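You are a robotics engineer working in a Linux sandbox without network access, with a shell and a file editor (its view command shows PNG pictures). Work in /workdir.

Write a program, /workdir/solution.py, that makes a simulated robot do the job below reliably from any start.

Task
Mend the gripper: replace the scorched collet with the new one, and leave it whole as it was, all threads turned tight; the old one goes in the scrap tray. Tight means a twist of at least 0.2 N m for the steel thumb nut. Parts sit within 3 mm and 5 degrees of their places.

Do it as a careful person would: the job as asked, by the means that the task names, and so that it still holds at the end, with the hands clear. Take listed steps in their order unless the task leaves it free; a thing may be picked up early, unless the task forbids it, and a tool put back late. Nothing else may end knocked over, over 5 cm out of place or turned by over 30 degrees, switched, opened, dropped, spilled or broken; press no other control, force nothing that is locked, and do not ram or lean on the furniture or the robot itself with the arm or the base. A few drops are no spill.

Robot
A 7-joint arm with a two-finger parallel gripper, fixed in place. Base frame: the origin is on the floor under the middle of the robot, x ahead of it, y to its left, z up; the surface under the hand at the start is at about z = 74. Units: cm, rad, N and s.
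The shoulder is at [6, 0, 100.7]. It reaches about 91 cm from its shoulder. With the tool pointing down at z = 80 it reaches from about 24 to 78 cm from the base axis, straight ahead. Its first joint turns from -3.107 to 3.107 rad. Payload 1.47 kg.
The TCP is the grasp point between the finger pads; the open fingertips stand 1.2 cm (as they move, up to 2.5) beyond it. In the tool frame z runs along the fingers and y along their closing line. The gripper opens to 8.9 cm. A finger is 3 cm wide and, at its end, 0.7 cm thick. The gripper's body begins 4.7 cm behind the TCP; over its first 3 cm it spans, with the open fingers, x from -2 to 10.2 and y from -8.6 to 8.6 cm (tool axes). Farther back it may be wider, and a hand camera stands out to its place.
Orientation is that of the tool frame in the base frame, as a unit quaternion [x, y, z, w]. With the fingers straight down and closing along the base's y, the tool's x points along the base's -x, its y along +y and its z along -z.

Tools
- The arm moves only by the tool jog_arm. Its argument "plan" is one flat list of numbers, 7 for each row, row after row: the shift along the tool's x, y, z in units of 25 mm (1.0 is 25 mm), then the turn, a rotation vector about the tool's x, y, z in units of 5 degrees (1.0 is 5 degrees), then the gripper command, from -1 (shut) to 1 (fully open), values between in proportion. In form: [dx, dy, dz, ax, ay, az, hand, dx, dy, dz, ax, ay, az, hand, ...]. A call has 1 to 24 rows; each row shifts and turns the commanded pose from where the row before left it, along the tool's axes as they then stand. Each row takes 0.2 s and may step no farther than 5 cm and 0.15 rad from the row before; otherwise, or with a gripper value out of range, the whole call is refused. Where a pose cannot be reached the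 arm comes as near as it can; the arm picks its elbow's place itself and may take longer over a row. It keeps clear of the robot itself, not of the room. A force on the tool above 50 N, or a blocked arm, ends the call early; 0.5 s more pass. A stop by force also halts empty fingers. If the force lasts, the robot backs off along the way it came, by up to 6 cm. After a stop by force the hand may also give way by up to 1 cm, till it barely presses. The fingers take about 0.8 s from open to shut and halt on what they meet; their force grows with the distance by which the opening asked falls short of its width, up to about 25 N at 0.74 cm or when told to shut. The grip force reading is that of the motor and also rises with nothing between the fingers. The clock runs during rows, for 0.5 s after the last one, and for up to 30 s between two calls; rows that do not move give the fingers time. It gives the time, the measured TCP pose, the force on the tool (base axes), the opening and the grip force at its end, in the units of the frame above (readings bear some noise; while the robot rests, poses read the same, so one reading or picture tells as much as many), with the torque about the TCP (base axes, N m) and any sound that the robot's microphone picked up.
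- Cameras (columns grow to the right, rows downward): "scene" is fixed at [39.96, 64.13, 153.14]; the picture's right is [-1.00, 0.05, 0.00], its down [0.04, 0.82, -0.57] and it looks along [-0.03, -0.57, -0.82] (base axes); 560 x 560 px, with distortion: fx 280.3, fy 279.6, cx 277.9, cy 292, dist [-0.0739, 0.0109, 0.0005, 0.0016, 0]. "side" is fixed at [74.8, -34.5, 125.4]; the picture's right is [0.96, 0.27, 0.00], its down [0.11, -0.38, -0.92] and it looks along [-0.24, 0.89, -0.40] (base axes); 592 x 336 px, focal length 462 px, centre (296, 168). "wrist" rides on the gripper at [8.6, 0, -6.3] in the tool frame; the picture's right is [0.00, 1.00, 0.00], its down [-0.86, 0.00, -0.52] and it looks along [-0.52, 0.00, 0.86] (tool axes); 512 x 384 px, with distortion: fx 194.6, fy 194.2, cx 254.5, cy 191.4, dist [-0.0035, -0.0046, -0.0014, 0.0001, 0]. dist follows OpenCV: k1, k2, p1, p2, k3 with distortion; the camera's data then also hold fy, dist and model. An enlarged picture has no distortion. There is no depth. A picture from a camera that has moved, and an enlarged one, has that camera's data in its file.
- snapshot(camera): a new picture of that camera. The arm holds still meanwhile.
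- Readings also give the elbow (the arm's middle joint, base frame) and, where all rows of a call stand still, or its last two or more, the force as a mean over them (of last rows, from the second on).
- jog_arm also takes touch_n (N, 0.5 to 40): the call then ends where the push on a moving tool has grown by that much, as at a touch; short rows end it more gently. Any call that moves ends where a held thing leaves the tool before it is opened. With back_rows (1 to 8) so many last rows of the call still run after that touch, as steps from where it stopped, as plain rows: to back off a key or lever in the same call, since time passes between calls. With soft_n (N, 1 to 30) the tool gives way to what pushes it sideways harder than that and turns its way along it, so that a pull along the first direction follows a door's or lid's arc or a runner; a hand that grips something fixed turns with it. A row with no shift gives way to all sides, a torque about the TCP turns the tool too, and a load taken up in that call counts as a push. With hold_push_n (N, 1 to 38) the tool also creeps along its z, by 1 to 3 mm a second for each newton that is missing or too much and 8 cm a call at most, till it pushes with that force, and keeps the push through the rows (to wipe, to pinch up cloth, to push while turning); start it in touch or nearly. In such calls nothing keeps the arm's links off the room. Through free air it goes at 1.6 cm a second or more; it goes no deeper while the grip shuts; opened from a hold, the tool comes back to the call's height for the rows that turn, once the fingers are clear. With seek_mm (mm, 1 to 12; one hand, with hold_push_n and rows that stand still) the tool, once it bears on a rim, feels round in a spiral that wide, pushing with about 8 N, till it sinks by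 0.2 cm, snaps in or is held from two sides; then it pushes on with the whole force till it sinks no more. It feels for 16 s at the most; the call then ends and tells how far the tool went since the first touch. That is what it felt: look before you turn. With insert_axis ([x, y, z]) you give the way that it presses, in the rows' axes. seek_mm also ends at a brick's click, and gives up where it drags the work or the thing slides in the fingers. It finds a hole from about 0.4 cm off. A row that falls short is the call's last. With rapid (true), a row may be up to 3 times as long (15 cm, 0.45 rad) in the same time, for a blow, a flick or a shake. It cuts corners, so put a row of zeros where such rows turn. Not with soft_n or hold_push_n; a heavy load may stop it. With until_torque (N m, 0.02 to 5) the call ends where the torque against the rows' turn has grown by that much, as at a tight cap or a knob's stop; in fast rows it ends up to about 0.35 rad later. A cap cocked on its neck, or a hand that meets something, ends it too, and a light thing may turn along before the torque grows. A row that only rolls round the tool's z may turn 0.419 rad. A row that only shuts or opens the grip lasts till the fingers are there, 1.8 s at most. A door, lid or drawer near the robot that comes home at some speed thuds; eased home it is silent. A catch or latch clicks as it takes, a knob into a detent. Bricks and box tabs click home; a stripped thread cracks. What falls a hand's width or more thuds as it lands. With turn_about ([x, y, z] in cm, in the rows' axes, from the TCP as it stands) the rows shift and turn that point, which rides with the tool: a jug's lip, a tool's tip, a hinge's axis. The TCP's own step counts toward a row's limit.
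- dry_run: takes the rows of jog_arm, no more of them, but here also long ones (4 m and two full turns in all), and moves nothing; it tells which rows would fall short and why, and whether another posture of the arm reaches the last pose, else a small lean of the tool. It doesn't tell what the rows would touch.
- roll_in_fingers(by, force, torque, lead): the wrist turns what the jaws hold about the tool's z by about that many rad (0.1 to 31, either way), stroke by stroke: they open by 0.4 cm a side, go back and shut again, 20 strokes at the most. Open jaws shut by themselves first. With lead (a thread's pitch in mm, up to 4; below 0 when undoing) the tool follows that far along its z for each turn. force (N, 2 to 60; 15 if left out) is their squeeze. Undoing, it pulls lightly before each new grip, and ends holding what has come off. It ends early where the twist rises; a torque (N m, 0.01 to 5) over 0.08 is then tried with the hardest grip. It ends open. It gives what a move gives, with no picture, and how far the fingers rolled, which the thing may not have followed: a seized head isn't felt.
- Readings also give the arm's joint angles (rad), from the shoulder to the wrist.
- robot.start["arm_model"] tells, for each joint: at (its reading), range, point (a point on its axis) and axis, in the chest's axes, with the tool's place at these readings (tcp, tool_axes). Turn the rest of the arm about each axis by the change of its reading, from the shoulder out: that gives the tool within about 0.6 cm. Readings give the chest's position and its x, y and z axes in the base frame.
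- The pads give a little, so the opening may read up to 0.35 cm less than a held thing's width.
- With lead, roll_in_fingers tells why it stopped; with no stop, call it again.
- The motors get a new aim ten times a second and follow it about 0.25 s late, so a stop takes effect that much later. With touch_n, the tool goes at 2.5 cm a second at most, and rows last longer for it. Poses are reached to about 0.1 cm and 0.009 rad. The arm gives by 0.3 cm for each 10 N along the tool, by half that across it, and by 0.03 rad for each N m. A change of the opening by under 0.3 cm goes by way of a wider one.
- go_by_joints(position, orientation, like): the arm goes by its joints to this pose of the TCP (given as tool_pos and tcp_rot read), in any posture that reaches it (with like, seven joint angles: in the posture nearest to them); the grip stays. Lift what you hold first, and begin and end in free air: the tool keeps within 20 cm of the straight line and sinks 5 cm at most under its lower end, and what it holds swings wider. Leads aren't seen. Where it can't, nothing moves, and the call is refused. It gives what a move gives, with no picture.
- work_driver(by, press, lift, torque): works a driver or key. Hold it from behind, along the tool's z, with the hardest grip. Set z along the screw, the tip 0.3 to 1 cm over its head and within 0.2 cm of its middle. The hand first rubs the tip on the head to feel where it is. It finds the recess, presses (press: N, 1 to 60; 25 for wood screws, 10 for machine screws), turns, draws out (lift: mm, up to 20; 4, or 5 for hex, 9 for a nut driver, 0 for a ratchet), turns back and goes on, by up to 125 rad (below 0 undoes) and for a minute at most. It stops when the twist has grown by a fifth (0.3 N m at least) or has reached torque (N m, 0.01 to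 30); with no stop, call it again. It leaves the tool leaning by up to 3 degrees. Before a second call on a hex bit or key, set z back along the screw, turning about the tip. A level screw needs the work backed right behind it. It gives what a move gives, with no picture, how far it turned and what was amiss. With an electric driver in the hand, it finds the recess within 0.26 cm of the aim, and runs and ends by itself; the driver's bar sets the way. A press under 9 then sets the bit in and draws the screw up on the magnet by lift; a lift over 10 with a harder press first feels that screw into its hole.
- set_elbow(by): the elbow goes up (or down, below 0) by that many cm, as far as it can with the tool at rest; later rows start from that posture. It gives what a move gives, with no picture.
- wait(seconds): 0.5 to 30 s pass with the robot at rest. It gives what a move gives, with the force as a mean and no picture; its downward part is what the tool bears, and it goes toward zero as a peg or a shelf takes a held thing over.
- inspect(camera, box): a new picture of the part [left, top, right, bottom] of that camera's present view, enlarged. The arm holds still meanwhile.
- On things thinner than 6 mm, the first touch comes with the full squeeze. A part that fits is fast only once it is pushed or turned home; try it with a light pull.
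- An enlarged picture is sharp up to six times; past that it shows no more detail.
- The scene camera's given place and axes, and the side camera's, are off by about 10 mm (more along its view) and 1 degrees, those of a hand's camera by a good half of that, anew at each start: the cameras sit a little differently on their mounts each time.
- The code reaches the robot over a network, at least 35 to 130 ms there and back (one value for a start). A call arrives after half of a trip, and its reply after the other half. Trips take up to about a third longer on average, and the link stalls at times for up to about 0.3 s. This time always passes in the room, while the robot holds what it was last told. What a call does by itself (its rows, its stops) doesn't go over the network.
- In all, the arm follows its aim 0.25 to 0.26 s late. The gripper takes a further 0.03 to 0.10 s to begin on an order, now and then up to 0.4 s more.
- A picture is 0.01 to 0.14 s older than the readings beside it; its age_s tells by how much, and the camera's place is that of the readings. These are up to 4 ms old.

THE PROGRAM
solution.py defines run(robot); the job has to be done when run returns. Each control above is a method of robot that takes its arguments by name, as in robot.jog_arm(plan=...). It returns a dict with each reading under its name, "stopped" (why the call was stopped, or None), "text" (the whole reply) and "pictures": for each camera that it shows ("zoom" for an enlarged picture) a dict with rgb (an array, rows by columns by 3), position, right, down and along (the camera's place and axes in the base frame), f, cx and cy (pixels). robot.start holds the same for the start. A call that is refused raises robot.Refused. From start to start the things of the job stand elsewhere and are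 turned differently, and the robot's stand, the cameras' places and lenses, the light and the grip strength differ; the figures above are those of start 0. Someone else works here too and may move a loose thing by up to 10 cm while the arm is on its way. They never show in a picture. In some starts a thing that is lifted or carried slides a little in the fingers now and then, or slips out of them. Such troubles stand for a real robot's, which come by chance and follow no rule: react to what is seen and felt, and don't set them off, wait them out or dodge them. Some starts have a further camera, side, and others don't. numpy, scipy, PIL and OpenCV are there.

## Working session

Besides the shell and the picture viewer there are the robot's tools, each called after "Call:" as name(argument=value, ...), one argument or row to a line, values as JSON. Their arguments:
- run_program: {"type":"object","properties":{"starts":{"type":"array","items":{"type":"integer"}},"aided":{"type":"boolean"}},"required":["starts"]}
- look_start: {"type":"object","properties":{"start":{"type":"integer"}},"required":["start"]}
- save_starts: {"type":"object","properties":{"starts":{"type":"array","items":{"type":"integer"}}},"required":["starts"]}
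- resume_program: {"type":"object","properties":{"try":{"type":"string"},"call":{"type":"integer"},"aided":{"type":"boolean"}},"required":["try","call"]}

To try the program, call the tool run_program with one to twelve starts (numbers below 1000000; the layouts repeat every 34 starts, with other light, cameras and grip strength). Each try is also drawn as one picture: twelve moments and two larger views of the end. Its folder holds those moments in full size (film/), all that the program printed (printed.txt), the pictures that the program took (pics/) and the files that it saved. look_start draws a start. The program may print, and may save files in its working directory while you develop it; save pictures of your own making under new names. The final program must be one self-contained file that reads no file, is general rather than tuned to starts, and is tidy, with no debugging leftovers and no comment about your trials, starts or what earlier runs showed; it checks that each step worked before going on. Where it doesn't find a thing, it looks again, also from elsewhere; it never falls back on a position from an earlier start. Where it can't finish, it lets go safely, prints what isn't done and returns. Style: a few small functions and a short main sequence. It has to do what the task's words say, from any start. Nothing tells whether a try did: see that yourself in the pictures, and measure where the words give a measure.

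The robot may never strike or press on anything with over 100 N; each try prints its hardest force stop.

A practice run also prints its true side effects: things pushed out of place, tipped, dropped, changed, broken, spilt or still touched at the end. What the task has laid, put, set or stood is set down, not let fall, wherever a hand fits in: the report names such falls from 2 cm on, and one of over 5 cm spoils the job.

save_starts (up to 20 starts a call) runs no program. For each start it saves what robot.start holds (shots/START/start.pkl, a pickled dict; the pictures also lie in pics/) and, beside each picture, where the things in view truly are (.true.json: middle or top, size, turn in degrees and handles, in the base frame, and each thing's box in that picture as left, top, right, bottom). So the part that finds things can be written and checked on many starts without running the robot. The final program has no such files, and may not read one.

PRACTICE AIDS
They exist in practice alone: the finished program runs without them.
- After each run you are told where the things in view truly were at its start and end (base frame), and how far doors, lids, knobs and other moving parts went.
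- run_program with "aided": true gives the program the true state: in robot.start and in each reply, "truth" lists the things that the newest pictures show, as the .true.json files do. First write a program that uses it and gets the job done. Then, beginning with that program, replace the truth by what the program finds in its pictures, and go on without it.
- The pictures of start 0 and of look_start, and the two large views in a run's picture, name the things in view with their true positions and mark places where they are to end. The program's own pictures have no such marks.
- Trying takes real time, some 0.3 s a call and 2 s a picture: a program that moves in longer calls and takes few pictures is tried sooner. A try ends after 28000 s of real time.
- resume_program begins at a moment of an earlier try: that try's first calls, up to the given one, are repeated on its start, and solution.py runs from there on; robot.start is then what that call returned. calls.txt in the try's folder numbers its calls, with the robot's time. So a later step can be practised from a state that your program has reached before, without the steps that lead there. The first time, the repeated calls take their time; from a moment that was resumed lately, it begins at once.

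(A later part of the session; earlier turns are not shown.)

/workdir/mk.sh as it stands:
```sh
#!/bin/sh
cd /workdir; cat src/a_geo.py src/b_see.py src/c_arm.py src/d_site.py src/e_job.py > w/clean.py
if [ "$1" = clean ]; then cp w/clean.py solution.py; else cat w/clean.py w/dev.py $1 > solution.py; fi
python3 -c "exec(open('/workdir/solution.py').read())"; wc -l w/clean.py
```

```bash
cd /workdir && cat src/e_job.py; cat mk.sh; cat w/dev.py; cat w/clean.py; cat w/h.py
```

```text
# ---------------------------------------------------------------- the job

RIGHTING = 0.45     # the tool's pitch on a fallen part, from which it can turn by a quarter without meeting the bench


def grasp_pose(kind, place, pitch=0.):
    """The tool's pose on a part. A leaning hand grips with the low corner of its fingers."""
    corner = np.clip(3 * pitch, -1.2, 1.2) * kind.round
    shift = 0 if kind.round or not kind.righted else kind.size[2] - 0.8
    tips = kind.grip + (1.5 - abs(corner)) * abs(np.sin(pitch)) - kind.size[2]
    return place @ pose(shift, 0, tips, pitch=pitch) @ DOWN @ pose(-corner, 0, -fingertip(kind.size[1]))


def opening_for(kind):
    return kind.size[1] + (2.2 if kind.righted else 1.4)


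def attitudes(kind):
    """The ways in which a part may stand or lie. A nut on its head comes first, as it looks like an upright one too."""
    while kind.righted:
        kind = kind.righted
    fallen = [other for other in FALLEN if other.name == kind.name]
    return [other for other in fallen if other.round] + [kind] + [other for other in fallen if not other.round]


def all_round(place):
    """A place, turned in all the ways that the wrist can follow."""
    return [turned_to(place, polar(place)[0] + yaw) for yaw in np.arange(-2.2, 2.3, 0.2)]


class Job:
    def __init__(self, robot):
        self.arm = Arm(robot)
        self.held = self.grip = None      # the part in the hand, and its pose in the tool's frame

    # ------------------------------------------------------------ what stands where

    def part(self, kind, x, top):
        """A part of the stack. Its frames are turned as the hand will be that takes it."""
        home, spot = self.fixture @ pose(x, 0, top), self.bench.reserve(kind)
        if polar(spot)[3] < -np.pi / 2:
            home, spot = home @ pose(yaw=np.pi), spot @ pose(yaw=np.pi)
        if kind is NUT:
            home = turned_to(home, polar(home)[0] - SWING)
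        return Part(kind, home, home, spot)

    def boxes(self, but):
        """The fixture and all loose things but one, as (top, size)."""
        boxes = [(part.place, part.kind.size) for part in self.parts if part is not but]
        if but is not self.tray:
            boxes += [(self.tray.place @ top, size) for top, size in TRAY_BOXES]
        return boxes + [(self.fixture @ top, size) for top, size in FIXTURE_BOXES]

    def ground(self, points, but, margin=0.):
        """The height of what is known to lie under points."""
        return np.max([np.where(beside(points, top, size) < margin, top[2, 3], self.fixture[2, 3])
                       for top, size in self.boxes(but)], 0)

    def rests(self, part, kind, place):
        """Whether a part at this place would neither float nor stand inside another thing."""
        return abs(self.ground(place[:3, 3], part) + kind.size[2] - place[2, 3]) < 0.15

    def in_tray(self, part):
        return beside(part.place[:3, 3], self.tray.place, TRAY.size) < -1

    def roomiest(self, tools, part):
        """Of tool poses at a part, one that is within reach and keeps the hand clear; upright if that can be."""
        boxes, outline = self.boxes(part), hand_outline(opening_for(part.kind))

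        def merit(tool):
            points = apply(tool, outline)
            yaw, pitch = abs(polar(tool)[3:5])
            return (2 * min(1.5, reach_left(tool), reach_left(at_height(tool, SAFE_Z)))
                    + min(1.2, *(gap(points, *box).min() for box in boxes)) - 2 * self.bench.crowding(points)
                    - 0.1 * max(0, 30 - norm(points[-1, :2] - SHOULDER[:2])) - 0.1 * apart(tool, part.place)
                    - 0.3 * (pitch > 0.01) - 0.3 * pitch - 0.02 * yaw - 9 * (yaw > 2.85))

        return max(tools, key=merit)

    # ------------------------------------------------------------ finding

    def sightings(self, part, view, middle, spread, levels=()):
        """Places in a picture that look like the part, on the bench or on other levels; the likeliest first."""
        found = [(score, kind, place) for kind, z in product(attitudes(part.kind), {self.fixture[2, 3], *levels})
                 for score, place in candidates(view, kind, at_height(middle, z + kind.size[2]), spread)
                 if score > 0.45 and self.rests(part, kind, place)]
        return [place for _, _, place in sorted(found, key=lambda one: -one[0])]

    def guesses(self, part):
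        """Where a loose thing may be: where it was last, on anything near there, then ever farther on the bench."""
        yield part.place
        span = 16 + part.kind.size[0] / 2
        levels = [top[2, 3] for top, size in self.boxes(part) if min(size[:2]) > 4 and part.kind.size[0] < 5]
        yield from self.sightings(part, self.arm.look(part.place, span), part.place, 14, levels)[:8]
        spots = [self.fixture @ pose(x, y) for x, y in product((-36, -18, 0, 18, 36), (-22, -6, 10))]
        for spot in sorted(spots, key=lambda spot: apart(spot, part.place)):
            yield from self.sightings(part, self.arm.look(spot, span), spot, 16)[:4]

    def find(self, part):
        tried = []
        for guess in self.guesses(part):
            if any(apart(guess, other) < 1 for other in tried[1:]):
                continue
            tried.append(guess)
            ground = at_height(guess, self.ground(guess[:3, 3], part))
            view = self.arm.look(raised(ground, part.kind.size[2]), 5 + part.kind.size[0] / 2)
            for kind in attitudes(part.kind):
                place = recognise(view, kind, raised(ground, kind.size[2]))
                if place is not None and self.rests(part, kind, place):
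                    if not kind.righted and np.cos(heading(place) - heading(part.place)) < 0:
                        place = place @ pose(yaw=np.pi)
                    part.kind, part.place = kind, place
                    return
        raise Trouble(f"the {part.kind.name} can't be found")

    def still_there(self, part):
        """Looks once more from where the hand is, past the fingers."""
        place = recognise(self.arm.view(part.place, part.kind.size[0] / 2 + 1.5), part.kind, part.place, 0.5, 0.4)
        part.place = part.place if place is None else place
        return place is not None

    def at_home(self, part, sure=0.55):
        return recognise(self.arm.look(part.home, 5 + part.kind.size[0] / 2), part.kind, part.home, 0.2, sure) is not None

    # ------------------------------------------------------------ taking

    def grasps(self, part):
        kind = part.kind
        if part.place is part.home:
            return [grasp_pose(kind, part.home)]
        if kind.round:
            pitches = [RIGHTING] if kind.righted else np.arange(0, -1, -0.15)
            return [grasp_pose(kind, place, pitch) for place, pitch in product(all_round(part.place), pitches)]
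        if kind.righted:
            yaws = [0, np.pi] if kind.righted is SPACER else [0] if abs(polar(part.place @ DOWN)[3]) < 2.8 else [-0.3, 0.3]
            return [grasp_pose(kind, part.place @ pose(yaw=yaw), RIGHTING) for yaw in yaws]
        return [grasp_pose(kind, part.place @ pose(x)) for x in (0, -2, 2)]

    def take(self, part):
        """Grips a part, undoes it if need be, and lifts it clear."""
        arm, kind, loose = self.arm, part.kind, part.place is not part.home
        grasp = self.roomiest(self.grasps(part), part)
        arm.jaws(opening_for(kind))
        above = raised(grasp, kind.size[2] + (2 if kind.righted else 0.6))
        arm.travel(above)
        arm.settle(above, 0.08)
        if not arm.feel(grasp[2, 3], 0.3) and arm.z > grasp[2, 3] + 0.3:
            raise Missed(f'something is in the way at the {kind.name}')
        if loose and not kind.righted and not self.still_there(part):
            raise Missed(f'the {kind.name} is no longer there')
        part.place = part.place.copy()
        arm.jaws(0)
        if abs(arm.width - kind.size[1]) > 0.35:
            raise Missed(f'the {kind.name} is gripped badly')
        x, _, z = (inv(arm.tool) @ part.place)[:3, 3]
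        self.held, self.grip = part, pose(x, 0, z) @ DOWN @ pose(pitch=-polar(grasp)[4])
        if kind is NUT and not loose:
            self.unscrew(part)
        if not arm.feel(self.clear_height(arm.tool), 0.4):
            raise Missed(f"the {kind.name} doesn't come free")

    def carry(self, part, put):
        """Takes a part and puts it somewhere, beginning anew when it is missed or lost.

        A part that has fallen over, or that can't be taken squarely from the bench, is first stood on its spot.
        """
        for _ in range(12):
            try:
                if part.place is not part.home:
                    self.find(part)
                if part is self.old and self.in_tray(part):
                    return
                on_bench = part.place[2, 3] < self.fixture[2, 3] + part.kind.size[2] + 0.2
                self.take(part)
                if part.kind.righted:
                    self.set_right()
                elif put == self.seat and (abs(polar(self.arm.tool)[4]) > 0.05 or not on_bench):
                    self.park()
                else:
                    return put()
            except Missed:
                self.recover(part)
        raise Trouble(f"the {part.kind.name} couldn't be moved")

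    def recover(self, part):
        """Frees the hand after a miss. A part that was lost over its own place may have dropped back into it."""
        arm, lost, self.held = self.arm, self.held, None
        if lost:
            part.place = at_height(turned_to(arm.tool @ self.grip, heading(part.place)), part.place[2, 3])
        arm.jaws(opening_for(part.kind))
        arm.feel(max(arm.z, SAFE_Z), 0.5)
        if lost and apart(part.place, part.home) < 4 and self.at_home(part, 0.33):
            part.place = part.home

    # ------------------------------------------------------------ putting

    def clear_height(self, tool):
        """The least height of the tool at which the hand and what it holds pass safely over everything."""
        kind = self.held.kind
        points = apply(tool, np.vstack([hand_outline(kind.size[1]), apply(self.grip, kind.rims[:, 0] - [0, 0, kind.size[2]])]))
        under = np.maximum(self.ground(points, self.held, 2), self.fixture[2, 3] + 2.8)
        return tool[2, 3] + (under + 1.8 - points[:, 2]).max()

    def haul(self, place):
        """Takes the held part over a place: low, and over the fixture only by the short way from its front."""
        arm, goal = self.arm, place @ inv(self.grip)
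        gates = [pose(*-10 * self.fixture[:3, 1]) @ tool for tool in (arm.tool, goal)
                 if beside(tool[:3, 3], self.fixture, STRIPPER.size) < 0 and apart(arm.tool, goal) > 1]
        for stop in gates + [goal]:
            z = max(map(self.clear_height, [arm.tool] + arm.path(stop, 1.5)))
            arm.move(at_height(arm.tool, z), 2.5, rest=0)
            arm.move(at_height(stop, z), 2.5)

    def release(self, place):
        self.held.place = place
        self.arm.jaws(opening_for(self.held.kind))
        self.held = None
        self.arm.move(at_height(self.arm.tool, SAFE_Z), 2, rest=0)

    def set_down(self, place):
        """Lowers the held part till it stands, and lets go. False if it meets something else."""
        depth = (place @ inv(self.grip))[2, 3]
        self.haul(place)
        self.arm.feel(depth + 0.8, 0.5)
        if self.arm.feel(depth - 1.5, 0.12) or self.arm.z > depth + 1.3:
            return False
        self.release(at_height(turned_to(self.arm.tool @ self.grip, heading(place)), place[2, 3]))
        return True

    def park(self):
        part = self.held
        for _ in range(3):
            spot = at_height(part.spot, self.fixture[2, 3] + part.kind.size[2])
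            tools = [place @ inv(self.grip) for place in (all_round(spot) if part.kind.size[0] < 5 else [spot])]
            part.place = spot
            if self.set_down(self.roomiest(tools, part) @ self.grip):
                return
            part.spot = turned_to(self.bench.reserve(part.kind), heading(part.spot))
        raise Trouble(f"the {part.kind.name} can't be set down")

    def set_right(self):
        """Parks a fallen part with a quarter turn toward upright."""
        was, self.held.kind = self.held.kind, self.held.kind.righted
        down, up = (kind.size[2] / 2 * kind.round for kind in (was, was.righted))
        self.grip = self.grip @ pose(z=-down, pitch=np.pi / 2) @ pose(z=up)
        self.park()

    def scrap(self):
        for _ in range(4):
            floor = raised(self.tray.place, TRAY_FLOOR - TRAY.size[2] + self.held.kind.size[2])
            floor = turned_to(floor, polar(floor)[0])
            self.haul(floor)
            if self.still_there(self.tray) and self.set_down(floor):
                return
            self.find(self.tray)
        raise Trouble("the scorched collet can't be put in the tray")

    def gauge(self):
        """Measures how the part lies between the fingers."""
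        kind, guess = self.held.kind, self.arm.tool @ self.grip
        self.grip = inv(self.arm.tool) @ measure(self.arm.view(guess, kind.size[0] / 2 + 1.5), kind, guess)

    def seat(self):
        """Slides the held part down its pin or studs."""
        arm, part = self.arm, self.held
        place = part.home @ (pose(z=THREAD, yaw=2 * SWING) if part.kind is NUT else pose())
        entry = at_height(place, self.fixture[2, 3] + (PIN_TOP if part is self.new else STUD_TOP) + part.kind.size[2] + 0.3)
        self.haul(place)
        for x, y in ((0, 0), (0, 0), (.15, 0), (-.15, 0), (0, .15), (0, -.15), (.3, 0), (-.3, 0)):
            self.gauge()
            arm.settle(entry @ pose(x, y) @ inv(self.grip))
            depth = (place @ inv(self.grip))[2, 3]
            arm.feel(depth - 0.4)
            if arm.z < depth + 0.3:
                break
            arm.feel(self.clear_height(arm.tool), 0.4)
        else:
            self.park()
            raise Missed(f"the {part.kind.name} doesn't go home")
        if part.kind is NUT:
            part.place = place
            self.screw(part, SNUG, 0.33)
            self.stroke(part, -SWING)       # eased again, lest one nut alone should tilt the stack
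        self.release(part.home)

    # ------------------------------------------------------------ the nuts

    def stroke(self, nut, angle, rate=0.4, **stops):
        """Grips a nut anew and turns it along its thread, clockwise from above. False if it resists."""
        def grasp(yaw):
            return grasp_pose(NUT, turned_to(nut.place, polar(nut.place)[0] + yaw))

        self.arm.jaws(opening_for(NUT))
        self.arm.spin(grasp(angle / 2))
        self.arm.jaws(0)
        lift = nut.place[2, 3] - nut.home[2, 3] - angle * LEAD / (2 * np.pi)
        nut.place = raised(nut.home, np.clip(lift, 0, THREAD))
        return self.arm.spin(grasp(-angle / 2), rate, **stops)

    def unscrew(self, nut):
        for _ in range(20):
            self.stroke(nut, -2 * SWING)
< truncated lines 305-1151 >
... @ pose(yaw=np.pi)
                    part.kind, part.place = kind, place
                    return
        raise Trouble(f"the {part.kind.name} can't be found")

    def still_there(self, part):
        """Looks once more from where the hand is, past the fingers."""
        place = recognise(self.arm.view(part.place, part.kind.size[0] / 2 + 1.5), part.kind, part.place, 0.5, 0.4)
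        part.place = part.place if place is None else place
        return place is not None

    def at_home(self, part, sure=0.55):
        return recognise(self.arm.look(part.home, 5 + part.kind.size[0] / 2), part.kind, part.home, 0.2, sure) is not None

    # ------------------------------------------------------------ taking

    def grasps(self, part):
        kind = part.kind
        if part.place is part.home:
            return [grasp_pose(kind, part.home)]
        if kind.round:
            pitches = [RIGHTING] if kind.righted else np.arange(0, -1, -0.15)
            return [grasp_pose(kind, place, pitch) for place, pitch in product(all_round(part.place), pitches)]
        if kind.righted:
            yaws = [0, np.pi] if kind.righted is SPACER else [0] if abs(polar(part.place @ DOWN)[3]) < 2.8 else [-0.3, 0.3]
            return [grasp_pose(kind, part.place @ pose(yaw=yaw), RIGHTING) for yaw in yaws]
        return [grasp_pose(kind, part.place @ pose(x)) for x in (0, -2, 2)]

    def take(self, part):
        """Grips a part, undoes it if need be, and lifts it clear."""
        arm, kind, loose = self.arm, part.kind, part.place is not part.home
        grasp = self.roomiest(self.grasps(part), part)
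        arm.jaws(opening_for(kind))
        above = raised(grasp, kind.size[2] + (2 if kind.righted else 0.6))
        arm.travel(above)
        arm.settle(above, 0.08)
        if not arm.feel(grasp[2, 3], 0.3) and arm.z > grasp[2, 3] + 0.3:
            raise Missed(f'something is in the way at the {kind.name}')
        if loose and not kind.righted and not self.still_there(part):
            raise Missed(f'the {kind.name} is no longer there')
        part.place = part.place.copy()
        arm.jaws(0)
        if abs(arm.width - kind.size[1]) > 0.35:
            raise Missed(f'the {kind.name} is gripped badly')
        x, _, z = (inv(arm.tool) @ part.place)[:3, 3]
        self.held, self.grip = part, pose(x, 0, z) @ DOWN @ pose(pitch=-polar(grasp)[4])
        if kind is NUT and not loose:
            self.unscrew(part)
        if not arm.feel(self.clear_height(arm.tool), 0.4):
            raise Missed(f"the {kind.name} doesn't come free")

    def carry(self, part, put):
        """Takes a part and puts it somewhere, beginning anew when it is missed or lost.

        A part that has fallen over, or that can't be taken squarely from the bench, is first stood on its spot.
        """
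        for _ in range(12):
            try:
                if part.place is not part.home:
                    self.find(part)
                if part is self.old and self.in_tray(part):
                    return
                on_bench = part.place[2, 3] < self.fixture[2, 3] + part.kind.size[2] + 0.2
                self.take(part)
                if part.kind.righted:
                    self.set_right()
                elif put == self.seat and (abs(polar(self.arm.tool)[4]) > 0.05 or not on_bench):
                    self.park()
                else:
                    return put()
            except Missed:
                self.recover(part)
        raise Trouble(f"the {part.kind.name} couldn't be moved")

    def recover(self, part):
        """Frees the hand after a miss. A part that was lost over its own place may have dropped back into it."""
        arm, lost, self.held = self.arm, self.held, None
        if lost:
            part.place = at_height(turned_to(arm.tool @ self.grip, heading(part.place)), part.place[2, 3])
        arm.jaws(opening_for(part.kind))
        arm.feel(max(arm.z, SAFE_Z), 0.5)
        if lost and apart(part.place, part.home) < 4 and self.at_home(part, 0.33):
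            part.place = part.home

    # ------------------------------------------------------------ putting

    def clear_height(self, tool):
        """The least height of the tool at which the hand and what it holds pass safely over everything."""
        kind = self.held.kind
        points = apply(tool, np.vstack([hand_outline(kind.size[1]), apply(self.grip, kind.rims[:, 0] - [0, 0, kind.size[2]])]))
        under = np.maximum(self.ground(points, self.held, 2), self.fixture[2, 3] + 2.8)
        return tool[2, 3] + (under + 1.8 - points[:, 2]).max()

    def haul(self, place):
        """Takes the held part over a place: low, and over the fixture only by the short way from its front."""
        arm, goal = self.arm, place @ inv(self.grip)
        gates = [pose(*-10 * self.fixture[:3, 1]) @ tool for tool in (arm.tool, goal)
                 if beside(tool[:3, 3], self.fixture, STRIPPER.size) < 0 and apart(arm.tool, goal) > 1]
        for stop in gates + [goal]:
            z = max(map(self.clear_height, [arm.tool] + arm.path(stop, 1.5)))
            arm.move(at_height(arm.tool, z), 2.5, rest=0)
            arm.move(at_height(stop, z), 2.5)

    def release(self, place):
        self.held.place = place
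        self.arm.jaws(opening_for(self.held.kind))
        self.held = None
        self.arm.move(at_height(self.arm.tool, SAFE_Z), 2, rest=0)

    def set_down(self, place):
        """Lowers the held part till it stands, and lets go. False if it meets something else."""
        depth = (place @ inv(self.grip))[2, 3]
        self.haul(place)
        self.arm.feel(depth + 0.8, 0.5)
        if self.arm.feel(depth - 1.5, 0.12) or self.arm.z > depth + 1.3:
            return False
        self.release(at_height(turned_to(self.arm.tool @ self.grip, heading(place)), place[2, 3]))
        return True

    def park(self):
        part = self.held
        for _ in range(3):
            spot = at_height(part.spot, self.fixture[2, 3] + part.kind.size[2])
            tools = [place @ inv(self.grip) for place in (all_round(spot) if part.kind.size[0] < 5 else [spot])]
            part.place = spot
            if self.set_down(self.roomiest(tools, part) @ self.grip):
                return
            part.spot = turned_to(self.bench.reserve(part.kind), heading(part.spot))
        raise Trouble(f"the {part.kind.name} can't be set down")

    def set_right(self):
        """Parks a fallen part with a quarter turn toward upright."""
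        was, self.held.kind = self.held.kind, self.held.kind.righted
        down, up = (kind.size[2] / 2 * kind.round for kind in (was, was.righted))
        self.grip = self.grip @ pose(z=-down, pitch=np.pi / 2) @ pose(z=up)
        self.park()

    def scrap(self):
        for _ in range(4):
            floor = raised(self.tray.place, TRAY_FLOOR - TRAY.size[2] + self.held.kind.size[2])
            floor = turned_to(floor, polar(floor)[0])
            self.haul(floor)
            if self.still_there(self.tray) and self.set_down(floor):
                return
            self.find(self.tray)
        raise Trouble("the scorched collet can't be put in the tray")

    def gauge(self):
        """Measures how the part lies between the fingers."""
        kind, guess = self.held.kind, self.arm.tool @ self.grip
        self.grip = inv(self.arm.tool) @ measure(self.arm.view(guess, kind.size[0] / 2 + 1.5), kind, guess)

    def seat(self):
        """Slides the held part down its pin or studs."""
        arm, part = self.arm, self.held
        place = part.home @ (pose(z=THREAD, yaw=2 * SWING) if part.kind is NUT else pose())
        entry = at_height(place, self.fixture[2, 3] + (PIN_TOP if part is self.new else STUD_TOP) + part.kind.size[2] + 0.3)
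        self.haul(place)
        for x, y in ((0, 0), (0, 0), (.15, 0), (-.15, 0), (0, .15), (0, -.15), (.3, 0), (-.3, 0)):
            self.gauge()
            arm.settle(entry @ pose(x, y) @ inv(self.grip))
            depth = (place @ inv(self.grip))[2, 3]
            arm.feel(depth - 0.4)
            if arm.z < depth + 0.3:
                break
            arm.feel(self.clear_height(arm.tool), 0.4)
        else:
            self.park()
            raise Missed(f"the {part.kind.name} doesn't go home")
        if part.kind is NUT:
            part.place = place
            self.screw(part, SNUG, 0.33)
            self.stroke(part, -SWING)       # eased again, lest one nut alone should tilt the stack
        self.release(part.home)

    # ------------------------------------------------------------ the nuts

    def stroke(self, nut, angle, rate=0.4, **stops):
        """Grips a nut anew and turns it along its thread, clockwise from above. False if it resists."""
        def grasp(yaw):
            return grasp_pose(NUT, turned_to(nut.place, polar(nut.place)[0] + yaw))

        self.arm.jaws(opening_for(NUT))
        self.arm.spin(grasp(angle / 2))
        self.arm.jaws(0)
        lift = nut.place[2, 3] - nut.home[2, 3] - angle * LEAD / (2 * np.pi)
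        nut.place = raised(nut.home, np.clip(lift, 0, THREAD))
        return self.arm.spin(grasp(-angle / 2), rate, **stops)

    def unscrew(self, nut):
        for _ in range(20):
            self.stroke(nut, -2 * SWING)
            if self.arm.move(raised(self.arm.tool, 0.9), 0.15, touch_n=6):
                return
        raise Trouble("a thumb nut doesn't come off")

    def screw(self, nut, torque, rate):
        """Turns a nut down till it resists with a torque. Gives the angle that this took."""
        for strokes in range(14):
            if not self.stroke(nut, 2 * SWING, rate, until_torque=torque):
                return (2 * strokes + 1) * SWING - polar(self.arm.tool)[3]
        raise Trouble("a thumb nut doesn't get tight")

    def tighten(self, nut, torque):
        """Screws a nut down; a tight one is turned on till the fingers slip round it. Gives the angle that was free."""
        above = raised(grasp_pose(NUT, nut.home @ pose(yaw=2 * SWING)), 2)
        self.arm.travel(above)
        self.arm.settle(above, 0.08)
        self.arm.feel(above[2, 3] - 1.9, 0.3)
        angle = self.screw(nut, torque, 0.11)
        if torque == TIGHT:
            self.stroke(nut, 1.6, 0.1)
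        self.arm.jaws(opening_for(NUT))
        return angle

    # ------------------------------------------------------------ the steps

    def survey(self):
        """Finds the gripper, its scorched collet, the new one and the tray, and room for the parts."""
        arm = self.arm
        self.fixture = find_fixture(arm)
        views = [arm.look(self.fixture @ pose(x, y), 50, HIGH_Z) for x, y in ((-22, -14), (22, -14), (0, 0))]
        self.bench = Bench(views, self.fixture)
        pins = scorched_pins(arm.look(raised(self.fixture, COLLET_TOP), 9, HIGH_Z - 8), self.fixture)
        if len(pins) != 1:
            raise Trouble(f'{len(pins)} collets look scorched')
        keeper, stripper = self.part(KEEPER, 0, KEEPER_TOP), self.part(STRIPPER, 0, COLLET_TOP)
        self.nuts = [self.part(NUT, x, COLLET_TOP + NUT.size[2]) for x in STUDS]
        spacers = [self.part(SPACER, x, KEEPER_TOP + SPACER.size[2]) for x in STUDS]
        self.stack = [keeper, *spacers, stripper, *self.nuts]
        self.new = self.part(NEW_COLLET, pins[0], COLLET_TOP)
        self.old = Part(OLD_COLLET, self.new.home, self.new.home, self.new.spot)
        self.tray = Part(TRAY, self.fixture)
        self.parts = [*self.stack, self.old, self.new]
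        for part in (self.new, self.tray):
            seen = (place for view in views[::-1] for place in self.sightings(part, view, self.fixture, 36))
            part.place = next(seen, self.fixture)
            self.find(part)

    def take_apart(self):
        for part in self.stack[::-1]:
            self.carry(part, self.park)

    def change_collet(self):
        self.carry(self.old, self.scrap)
        self.carry(self.new, self.seat)

    def put_together(self):
        for part in self.stack:
            self.carry(part, self.seat)

    def tighten_nuts(self):
        """Tightens the nuts in turn, till neither has any play left."""
        for torque in (SNUG, TIGHT):
            for nut in self.nuts:
                self.tighten(nut, torque)
        if all(max(self.tighten(nut, TIGHT) for nut in self.nuts) > 1.2 for _ in range(4)):
            raise Trouble("the thumb nuts don't stay tight")

    def check(self):
        for part in (self.new, *self.stack[-3:]):
            if not self.at_home(part):
                raise Trouble(f"the {part.kind.name} isn't in its place")
        self.find(self.old)
        if not self.in_tray(self.old):
            raise Trouble("the scorched collet isn't in the tray")

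    def withdraw(self):
        """Sets down what the hand holds, and takes the hand clear."""
        with suppress(Trouble):
            if self.held and self.arm.feel(SAFE_Z):
                self.park()
        self.arm.jaws(max(self.arm.width + 1.4, self.arm.opening) if self.arm.width < 7 else OPEN)
        self.arm.move(at_height(self.arm.tool, SAFE_Z + 4))
        self.arm.move(tool_at(polar(self.arm.tool)[0], 45, HIGH_Z))


def run(robot):
    job = Job(robot)
    steps = [job.survey, job.take_apart, job.change_collet, job.put_together, job.tighten_nuts, job.check]
    try:
        while steps:
            steps[0]()
            steps.pop(0)
    except (Trouble, robot.Refused) as trouble:
        print(f'Stopped: {trouble}. Not done: {", ".join(step.__name__.replace("_", " ") for step in steps)}.')
    with suppress(Trouble, robot.Refused):
        job.withdraw()
import pickle,glob,time,sys,re
exec(open('/workdir/w/clean.py').read())
np.set_printoptions(suppress=True,precision=2,linewidth=170)
def shots(run):
    S=pickle.load(open(f'/workdir/runs/{run}/shots.pkl','rb'))
    for s in S: s['pic']['rgb']=cv2.imdecode(s['pic']['png'],1)
    return S
def V(s): return View(s['pic'],s['tool'],s['mount'])
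def fixture_of(run):
    l=[l for l in open(f'/workdir/runs/{run}/log.txt') if l.startswith(' calibrate')][-1].split('->')[1]
    n=[float(x) for x in re.findall(r'-?\d+\.?\d*',l)[:4]]
    return pose(*n[:2],n[2]-(9.8 if n[2]>80 else 0),np.radians(n[3]))
def sheet(ims,cols,out='/workdir/w/m.png'):
    ims=list(ims)
    while len(ims)%cols: ims.append(ims[0]*0)
    cv2.imwrite(out,np.vstack([np.hstack(ims[i:i+cols]) for i in range(0,len(ims),cols)]))
def tile(s,txt,sc=1):
    im=cv2.resize(np.ascontiguousarray(s['pic']['rgb'][...,::-1]),(int(512*sc),int(384*sc)),interpolation=cv2.INTER_AREA); cv2.putText(im,txt,(3,14),0,0.45,(0,255,255),1); return im
def overlay(s,kind,place,txt='',sc=1):
    v=V(s); im=np.ascontiguousarray(s['pic']['rgb'][...,::-1])
    for p in v.pixels(apply(inv(v.camera)@place,kind.rims[:,0])): cv2.circle(im,(int(p[0]*16),int(p[1]*16)),14,(0,0,255),-1,cv2.LINE_AA,4)
    im=cv2.resize(im,(int(512*sc),int(384*sc)),interpolation=cv2.INTER_AREA); cv2.putText(im,txt,(3,14),0,0.45,(0,255,255),1); return im
```

```bash
cd /workdir && cat mk.sh; cat w/dev.py; cat w/ed.py; wc -l solution.py
```

```text
#!/bin/sh
cd /workdir; cat src/a_geo.py src/b_see.py src/c_arm.py src/d_site.py src/e_job.py > w/clean.py
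if [ "$1" = clean ]; then cp w/clean.py solution.py; else cat w/clean.py w/dev.py $1 > solution.py; fi
python3 -c "exec(open('/workdir/solution.py').read())"; wc -l w/clean.py


# ================================================================ DEV LOGGING
import pickle, time, traceback
np.set_printoptions(suppress=True, precision=2, linewidth=200)
_LOG = None; _SHOTS = []; _T = {'t': 0, 'truth': []}
def log(*a):
    global _LOG
    if _LOG is None: _LOG = open('log.txt', 'w')
    print(*a, file=_LOG, flush=True)
def _p(f):
    if f is None or not isinstance(f, np.ndarray) or f.shape != (4, 4):
        k = getattr(f, 'kind', f); return k.name + (' INVERTED' if k.round else ' LYING') * bool(k.righted) if isinstance(k, Kind) else getattr(f, '__name__', f)
    up = f if f[2, 2] > 0 else f @ DOWN
    return '%s%s' % (f[:3, 3], Rotation.from_matrix(up[:3, :3]).as_euler('ZYX', degrees=True).round(1))
_note = Arm.note
def _note2(self, r):
    _T['t'] = r['t']
    try: _note(self, r)
    finally:
        ex = {k: v for k, v in r.items() if k not in ('text', 'pictures', 'truth', 'chest position', 'chest axes', 't', 'tool_pos', 'tcp_rot', 'contact_force', 'torque', 'gripper_width', 'grasp_force', 'joint angles', 'elbow', "joints allow a turn about the tool's z of", 'mean force', 'arm_model') and v}
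        log('     .', r['t'], _p(self.tool), 'F', r['contact_force'], 'Tz', r['torque'][2], 'w', r['gripper_width'], r['grasp_force'], 'q3', r['joint angles'][2], 'q7', r['joint angles'][6], 'ez', r['elbow'][2], str(ex)[:130] if ex else '')
Arm.note = _note2
_view = Arm.view
def _view2(self, place, span):
    robot = self.robot
    class R:
        def inspect(s, **k):
            r = robot.inspect(**k); _T['truth'] = r.get('truth', [])
            pic = dict(r['pictures']['zoom']); pic['png'] = cv2.imencode('.png', pic.pop('rgb'))[1]
            _SHOTS.append(dict(pic=pic, tool=self.tool, mount=self.mount, place=place, truth=_T['truth'], t=_T['t'], tag='<'.join([f.name for f in traceback.extract_stack()[-4::-1] if f.name != 'g'][:2])))
            log('   shot', len(_SHOTS) - 1, k['box']); return r
    self.robot = R()
    try: return _view(self, place, span)
    finally: self.robot = robot
Arm.view = _view2
def _truth(kind, place):
    c = [t for t in _T['truth'] if kind.name in t['name'] and 'centre' in t]
    if not c or place is None: return 'truth %s' % [(t['centre'], t['yaw'], t['tilt']) for t in c]
    t = min(c, key=lambda t: norm(t['centre'][:2] - place[:2, 3]))
    return 'ERR %s yaw %s tilt %s' % (raised(place, 0)[:3, 3] - place[:3, 2] * kind.size[2] / 2 * (kind.round or not kind.righted) - t['centre'], t['yaw'], t['tilt'])
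def _wrap(owner, name, ind, extra=None):
    f = owner[name] if isinstance(owner, dict) else getattr(owner, name)
    def g(*a, **k):
        args = [_p(x) for x in a if not isinstance(x, (Job, Arm, View, Bench))]
        if not extra: log(ind + name.upper(), _T['t'], *args)
        t0 = time.process_time()
        try: r = f(*a, **k)
        except Exception as e:
            log(ind + name.upper(), 'RAISED', repr(e)); raise
        if extra: log(ind + name, *args, '->', extra(a, r), '(%.1fs)' % (time.process_time() - t0))
        return r
    g.__name__ = name
    owner.__setitem__(name, g) if isinstance(owner, dict) else setattr(owner, name, g)
G = globals()
for n in ('survey', 'take_apart', 'change_collet', 'put_together', 'tighten_nuts', 'check', 'withdraw', 'carry', 'recover'): _wrap(Job, n, '')
for n in ('find', 'take', 'seat', 'set_down', 'scrap', 'unscrew', 'set_right', 'release'): _wrap(Job, n, ' ')
_wrap(Job, 'tighten', '', lambda a, r: '%.2f' % r)
_wrap(Job, 'screw', ' ', lambda a, r: '%.2f' % r)
_wrap(Job, 'roomiest', '  ', lambda a, r: '%s polar %s reach %.1f' % (_p(r), polar(r), reach_left(r)))
_wrap(Bench, 'reserve', '  ', lambda a, r: '%s local %s' % (_p(r), (inv(a[0].fixture) @ r)[:2, 3]))
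_wrap(Arm, 'feel', '   ', lambda a, r: '%s z %.2f' % (r, a[0].z))
_wrap(Arm, 'settle', '   ', lambda a, r: 'off %s' % ((a[0].tool - a[1])[:3, 3]))
_wrap(G, 'calibrate', ' ', lambda a, r: '%s %s' % (_p(r), _truth(STRIPPER, None)))
_wrap(G, 'fit', '     ', lambda a, r: '%s %.2f' % (r[0].round(3).tolist(), r[1]))
_fit = G['fit']
_wrap(G, 'recognise', '  ', lambda a, r: '%s %s' % (_p(r), _truth(a[1], r)))
_wrap(G, 'measure', '  ', lambda a, r: 'moved %s %s' % (_p(inv(a[2]) @ r), _truth(a[1], r)))
_wrap(Job, 'at_home', '  ', lambda a, r: r)
_wrap(Job, 'sightings', '  ', lambda a, r: [_p(x) for x in r])
_wrap(Job, 'haul', '  ')
_wrap(G, 'candidates', '   ', lambda a, r: ['%.2f %s' % (x[0], x[1][:3, 3]) for x in r[:3]])
_wrap(G, 'tint', '   ', lambda a, r: '%.2f' % r)
_p0 = _p
def _p(f):
    if callable(f) or isinstance(f, (list, tuple)) or (isinstance(f, np.ndarray) and f.shape != (4, 4)): return getattr(f, '__name__', '')
    return _p0(f)
_run = run
def run(robot):
    try: _run(robot)
    except Exception:
        log(traceback.format_exc()); raise
    finally: pickle.dump(_SHOTS, open('shots.pkl', 'wb'))
A,B,C,D,J=['/workdir/src/'+x for x in ('a_geo.py','b_see.py','c_arm.py','d_site.py','e_job.py')]
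def sub(f,a,b):
    s=open(f).read(); assert s.count(a)==1,(f,s.count(a),a); open(f,'w').write(s.replace(a,b))
def between(f,a,b,new):
    s=open(f).read(); i=s.index(a); j=s.index(b,i) if b else len(s); open(f,'w').write(s[:i]+new+s[j:])
1034 solution.py
```

Call:
run_program(
  starts=[2,9],
  aided=true,
)

```text
start 2: the program ran to its end; ended at 1117 s after 541 calls; force stops 0; side effects: none; picture: runs/017_start2/film.png
truly, at the start (base frame, cm): collet middle [60.2, 32.5, 81.8], turned -45.0 degrees; new collet middle [81.7, 22.8, 76.0], turned -35.0 degrees; collet middle [65.3, 27.4, 81.8], turned -45.0 degrees; collet middle [67.8, 24.8, 81.8], turned -45.0 degrees; silver keeper plate middle [64.0, 28.6, 80.6], turned -45.0 degrees; black stripper plate middle [64.0, 28.6, 83.4], turned -45.0 degrees; white spacer middle [57.8, 34.9, 82.0], turned -45.0 degrees; white spacer middle [70.2, 22.4, 82.0], turned -45.0 degrees; steel thumb nut middle [57.8, 34.9, 84.5], turned -45.0 degrees; steel thumb nut middle [70.2, 22.4, 84.5], turned -45.0 degrees; scorched collet middle [62.7, 29.9, 81.8], turned -45.0 degrees; scrap top [41.3, 48.1, 74.4], turned -31.0 degrees
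truly, at the end (base frame, cm): collet middle [60.2, 32.5, 81.8], turned -45.0 degrees; new collet middle [62.8, 29.9, 81.8], turned -97.0 degrees; collet middle [65.3, 27.4, 81.8], turned -45.0 degrees; collet middle [67.8, 24.8, 81.8], turned -45.0 degrees; silver keeper plate middle [64.0, 28.6, 80.6], turned -45.0 degrees; black stripper plate middle [64.0, 28.7, 83.4], turned -45.0 degrees; white spacer middle [57.7, 34.9, 82.0], turned -45.0 degrees; white spacer middle [70.3, 22.4, 81.9], turned -46.0 degrees; steel thumb nut middle [57.8, 34.9, 84.5], turned -8.0 degrees; steel thumb nut middle [70.2, 22.4, 84.5], turned -172.0 degrees; scorched collet middle [41.4, 48.1, 76.4], turned 54.0 degrees; scrap top [41.3, 48.1, 74.4], turned -31.0 degrees; scrap tray middle [41.3, 48.1, 75.5], turned -31.0 degrees
Stopped: a thumb nut doesn't get tight. Not done: put together, tighten nuts, check.

start 9: the program ran to its end; ended at 1980 s after 1182 calls; force stops 0; side effects: none; picture: runs/017_start9/film.png
truly, at the start (base frame, cm): collet middle [60.2, 32.5, 81.8], turned -45.0 degrees; new collet middle [68.9, 39.2, 76.0], turned -57.0 degrees; collet middle [65.3, 27.4, 81.8], turned -45.0 degrees; collet middle [67.8, 24.8, 81.8], turned -45.0 degrees; silver keeper plate middle [64.0, 28.6, 80.6], turned -45.0 degrees; black stripper plate middle [64.0, 28.6, 83.4], turned -45.0 degrees; white spacer middle [57.8, 34.9, 82.0], turned -45.0 degrees; steel thumb nut middle [57.8, 34.9, 84.5], turned -45.0 degrees; steel thumb nut middle [70.2, 22.4, 84.5], turned -45.0 degrees; scorched collet middle [62.7, 29.9, 81.8], turned -45.0 degrees; scrap top [43.4, 48.0, 74.4], turned -12.0 degrees
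truly, at the end (base frame, cm): collet middle [60.1, 32.4, 81.8], turned -45.0 degrees; new collet middle [62.8, 29.9, 81.8], turned 180.0 degrees; collet middle [65.3, 27.4, 81.8], turned -45.0 degrees; collet middle [67.8, 24.8, 81.8], turned -45.0 degrees; silver keeper plate middle [64.0, 28.6, 81.1], turned -45.0 degrees; black stripper plate middle [64.0, 28.7, 83.9], turned -45.0 degrees; white spacer middle [57.7, 34.8, 81.9], turned -45.0 degrees; white spacer middle [70.2, 22.4, 83.1], turned -3.0 degrees; steel thumb nut middle [57.8, 34.9, 84.5], turned 74.0 degrees; steel thumb nut middle [39.7, 35.5, 74.7], turned -103.0 degrees; scorched collet middle [43.4, 48.0, 76.4], turned 52.0 degrees; scrap top [43.4, 48.0, 74.4], turned -12.0 degrees; scrap tray middle [43.4, 48.0, 75.5], turned -12.0 degrees
Stopped: the thumb nut couldn't be moved. Not done: put together, tighten nuts, check.
```

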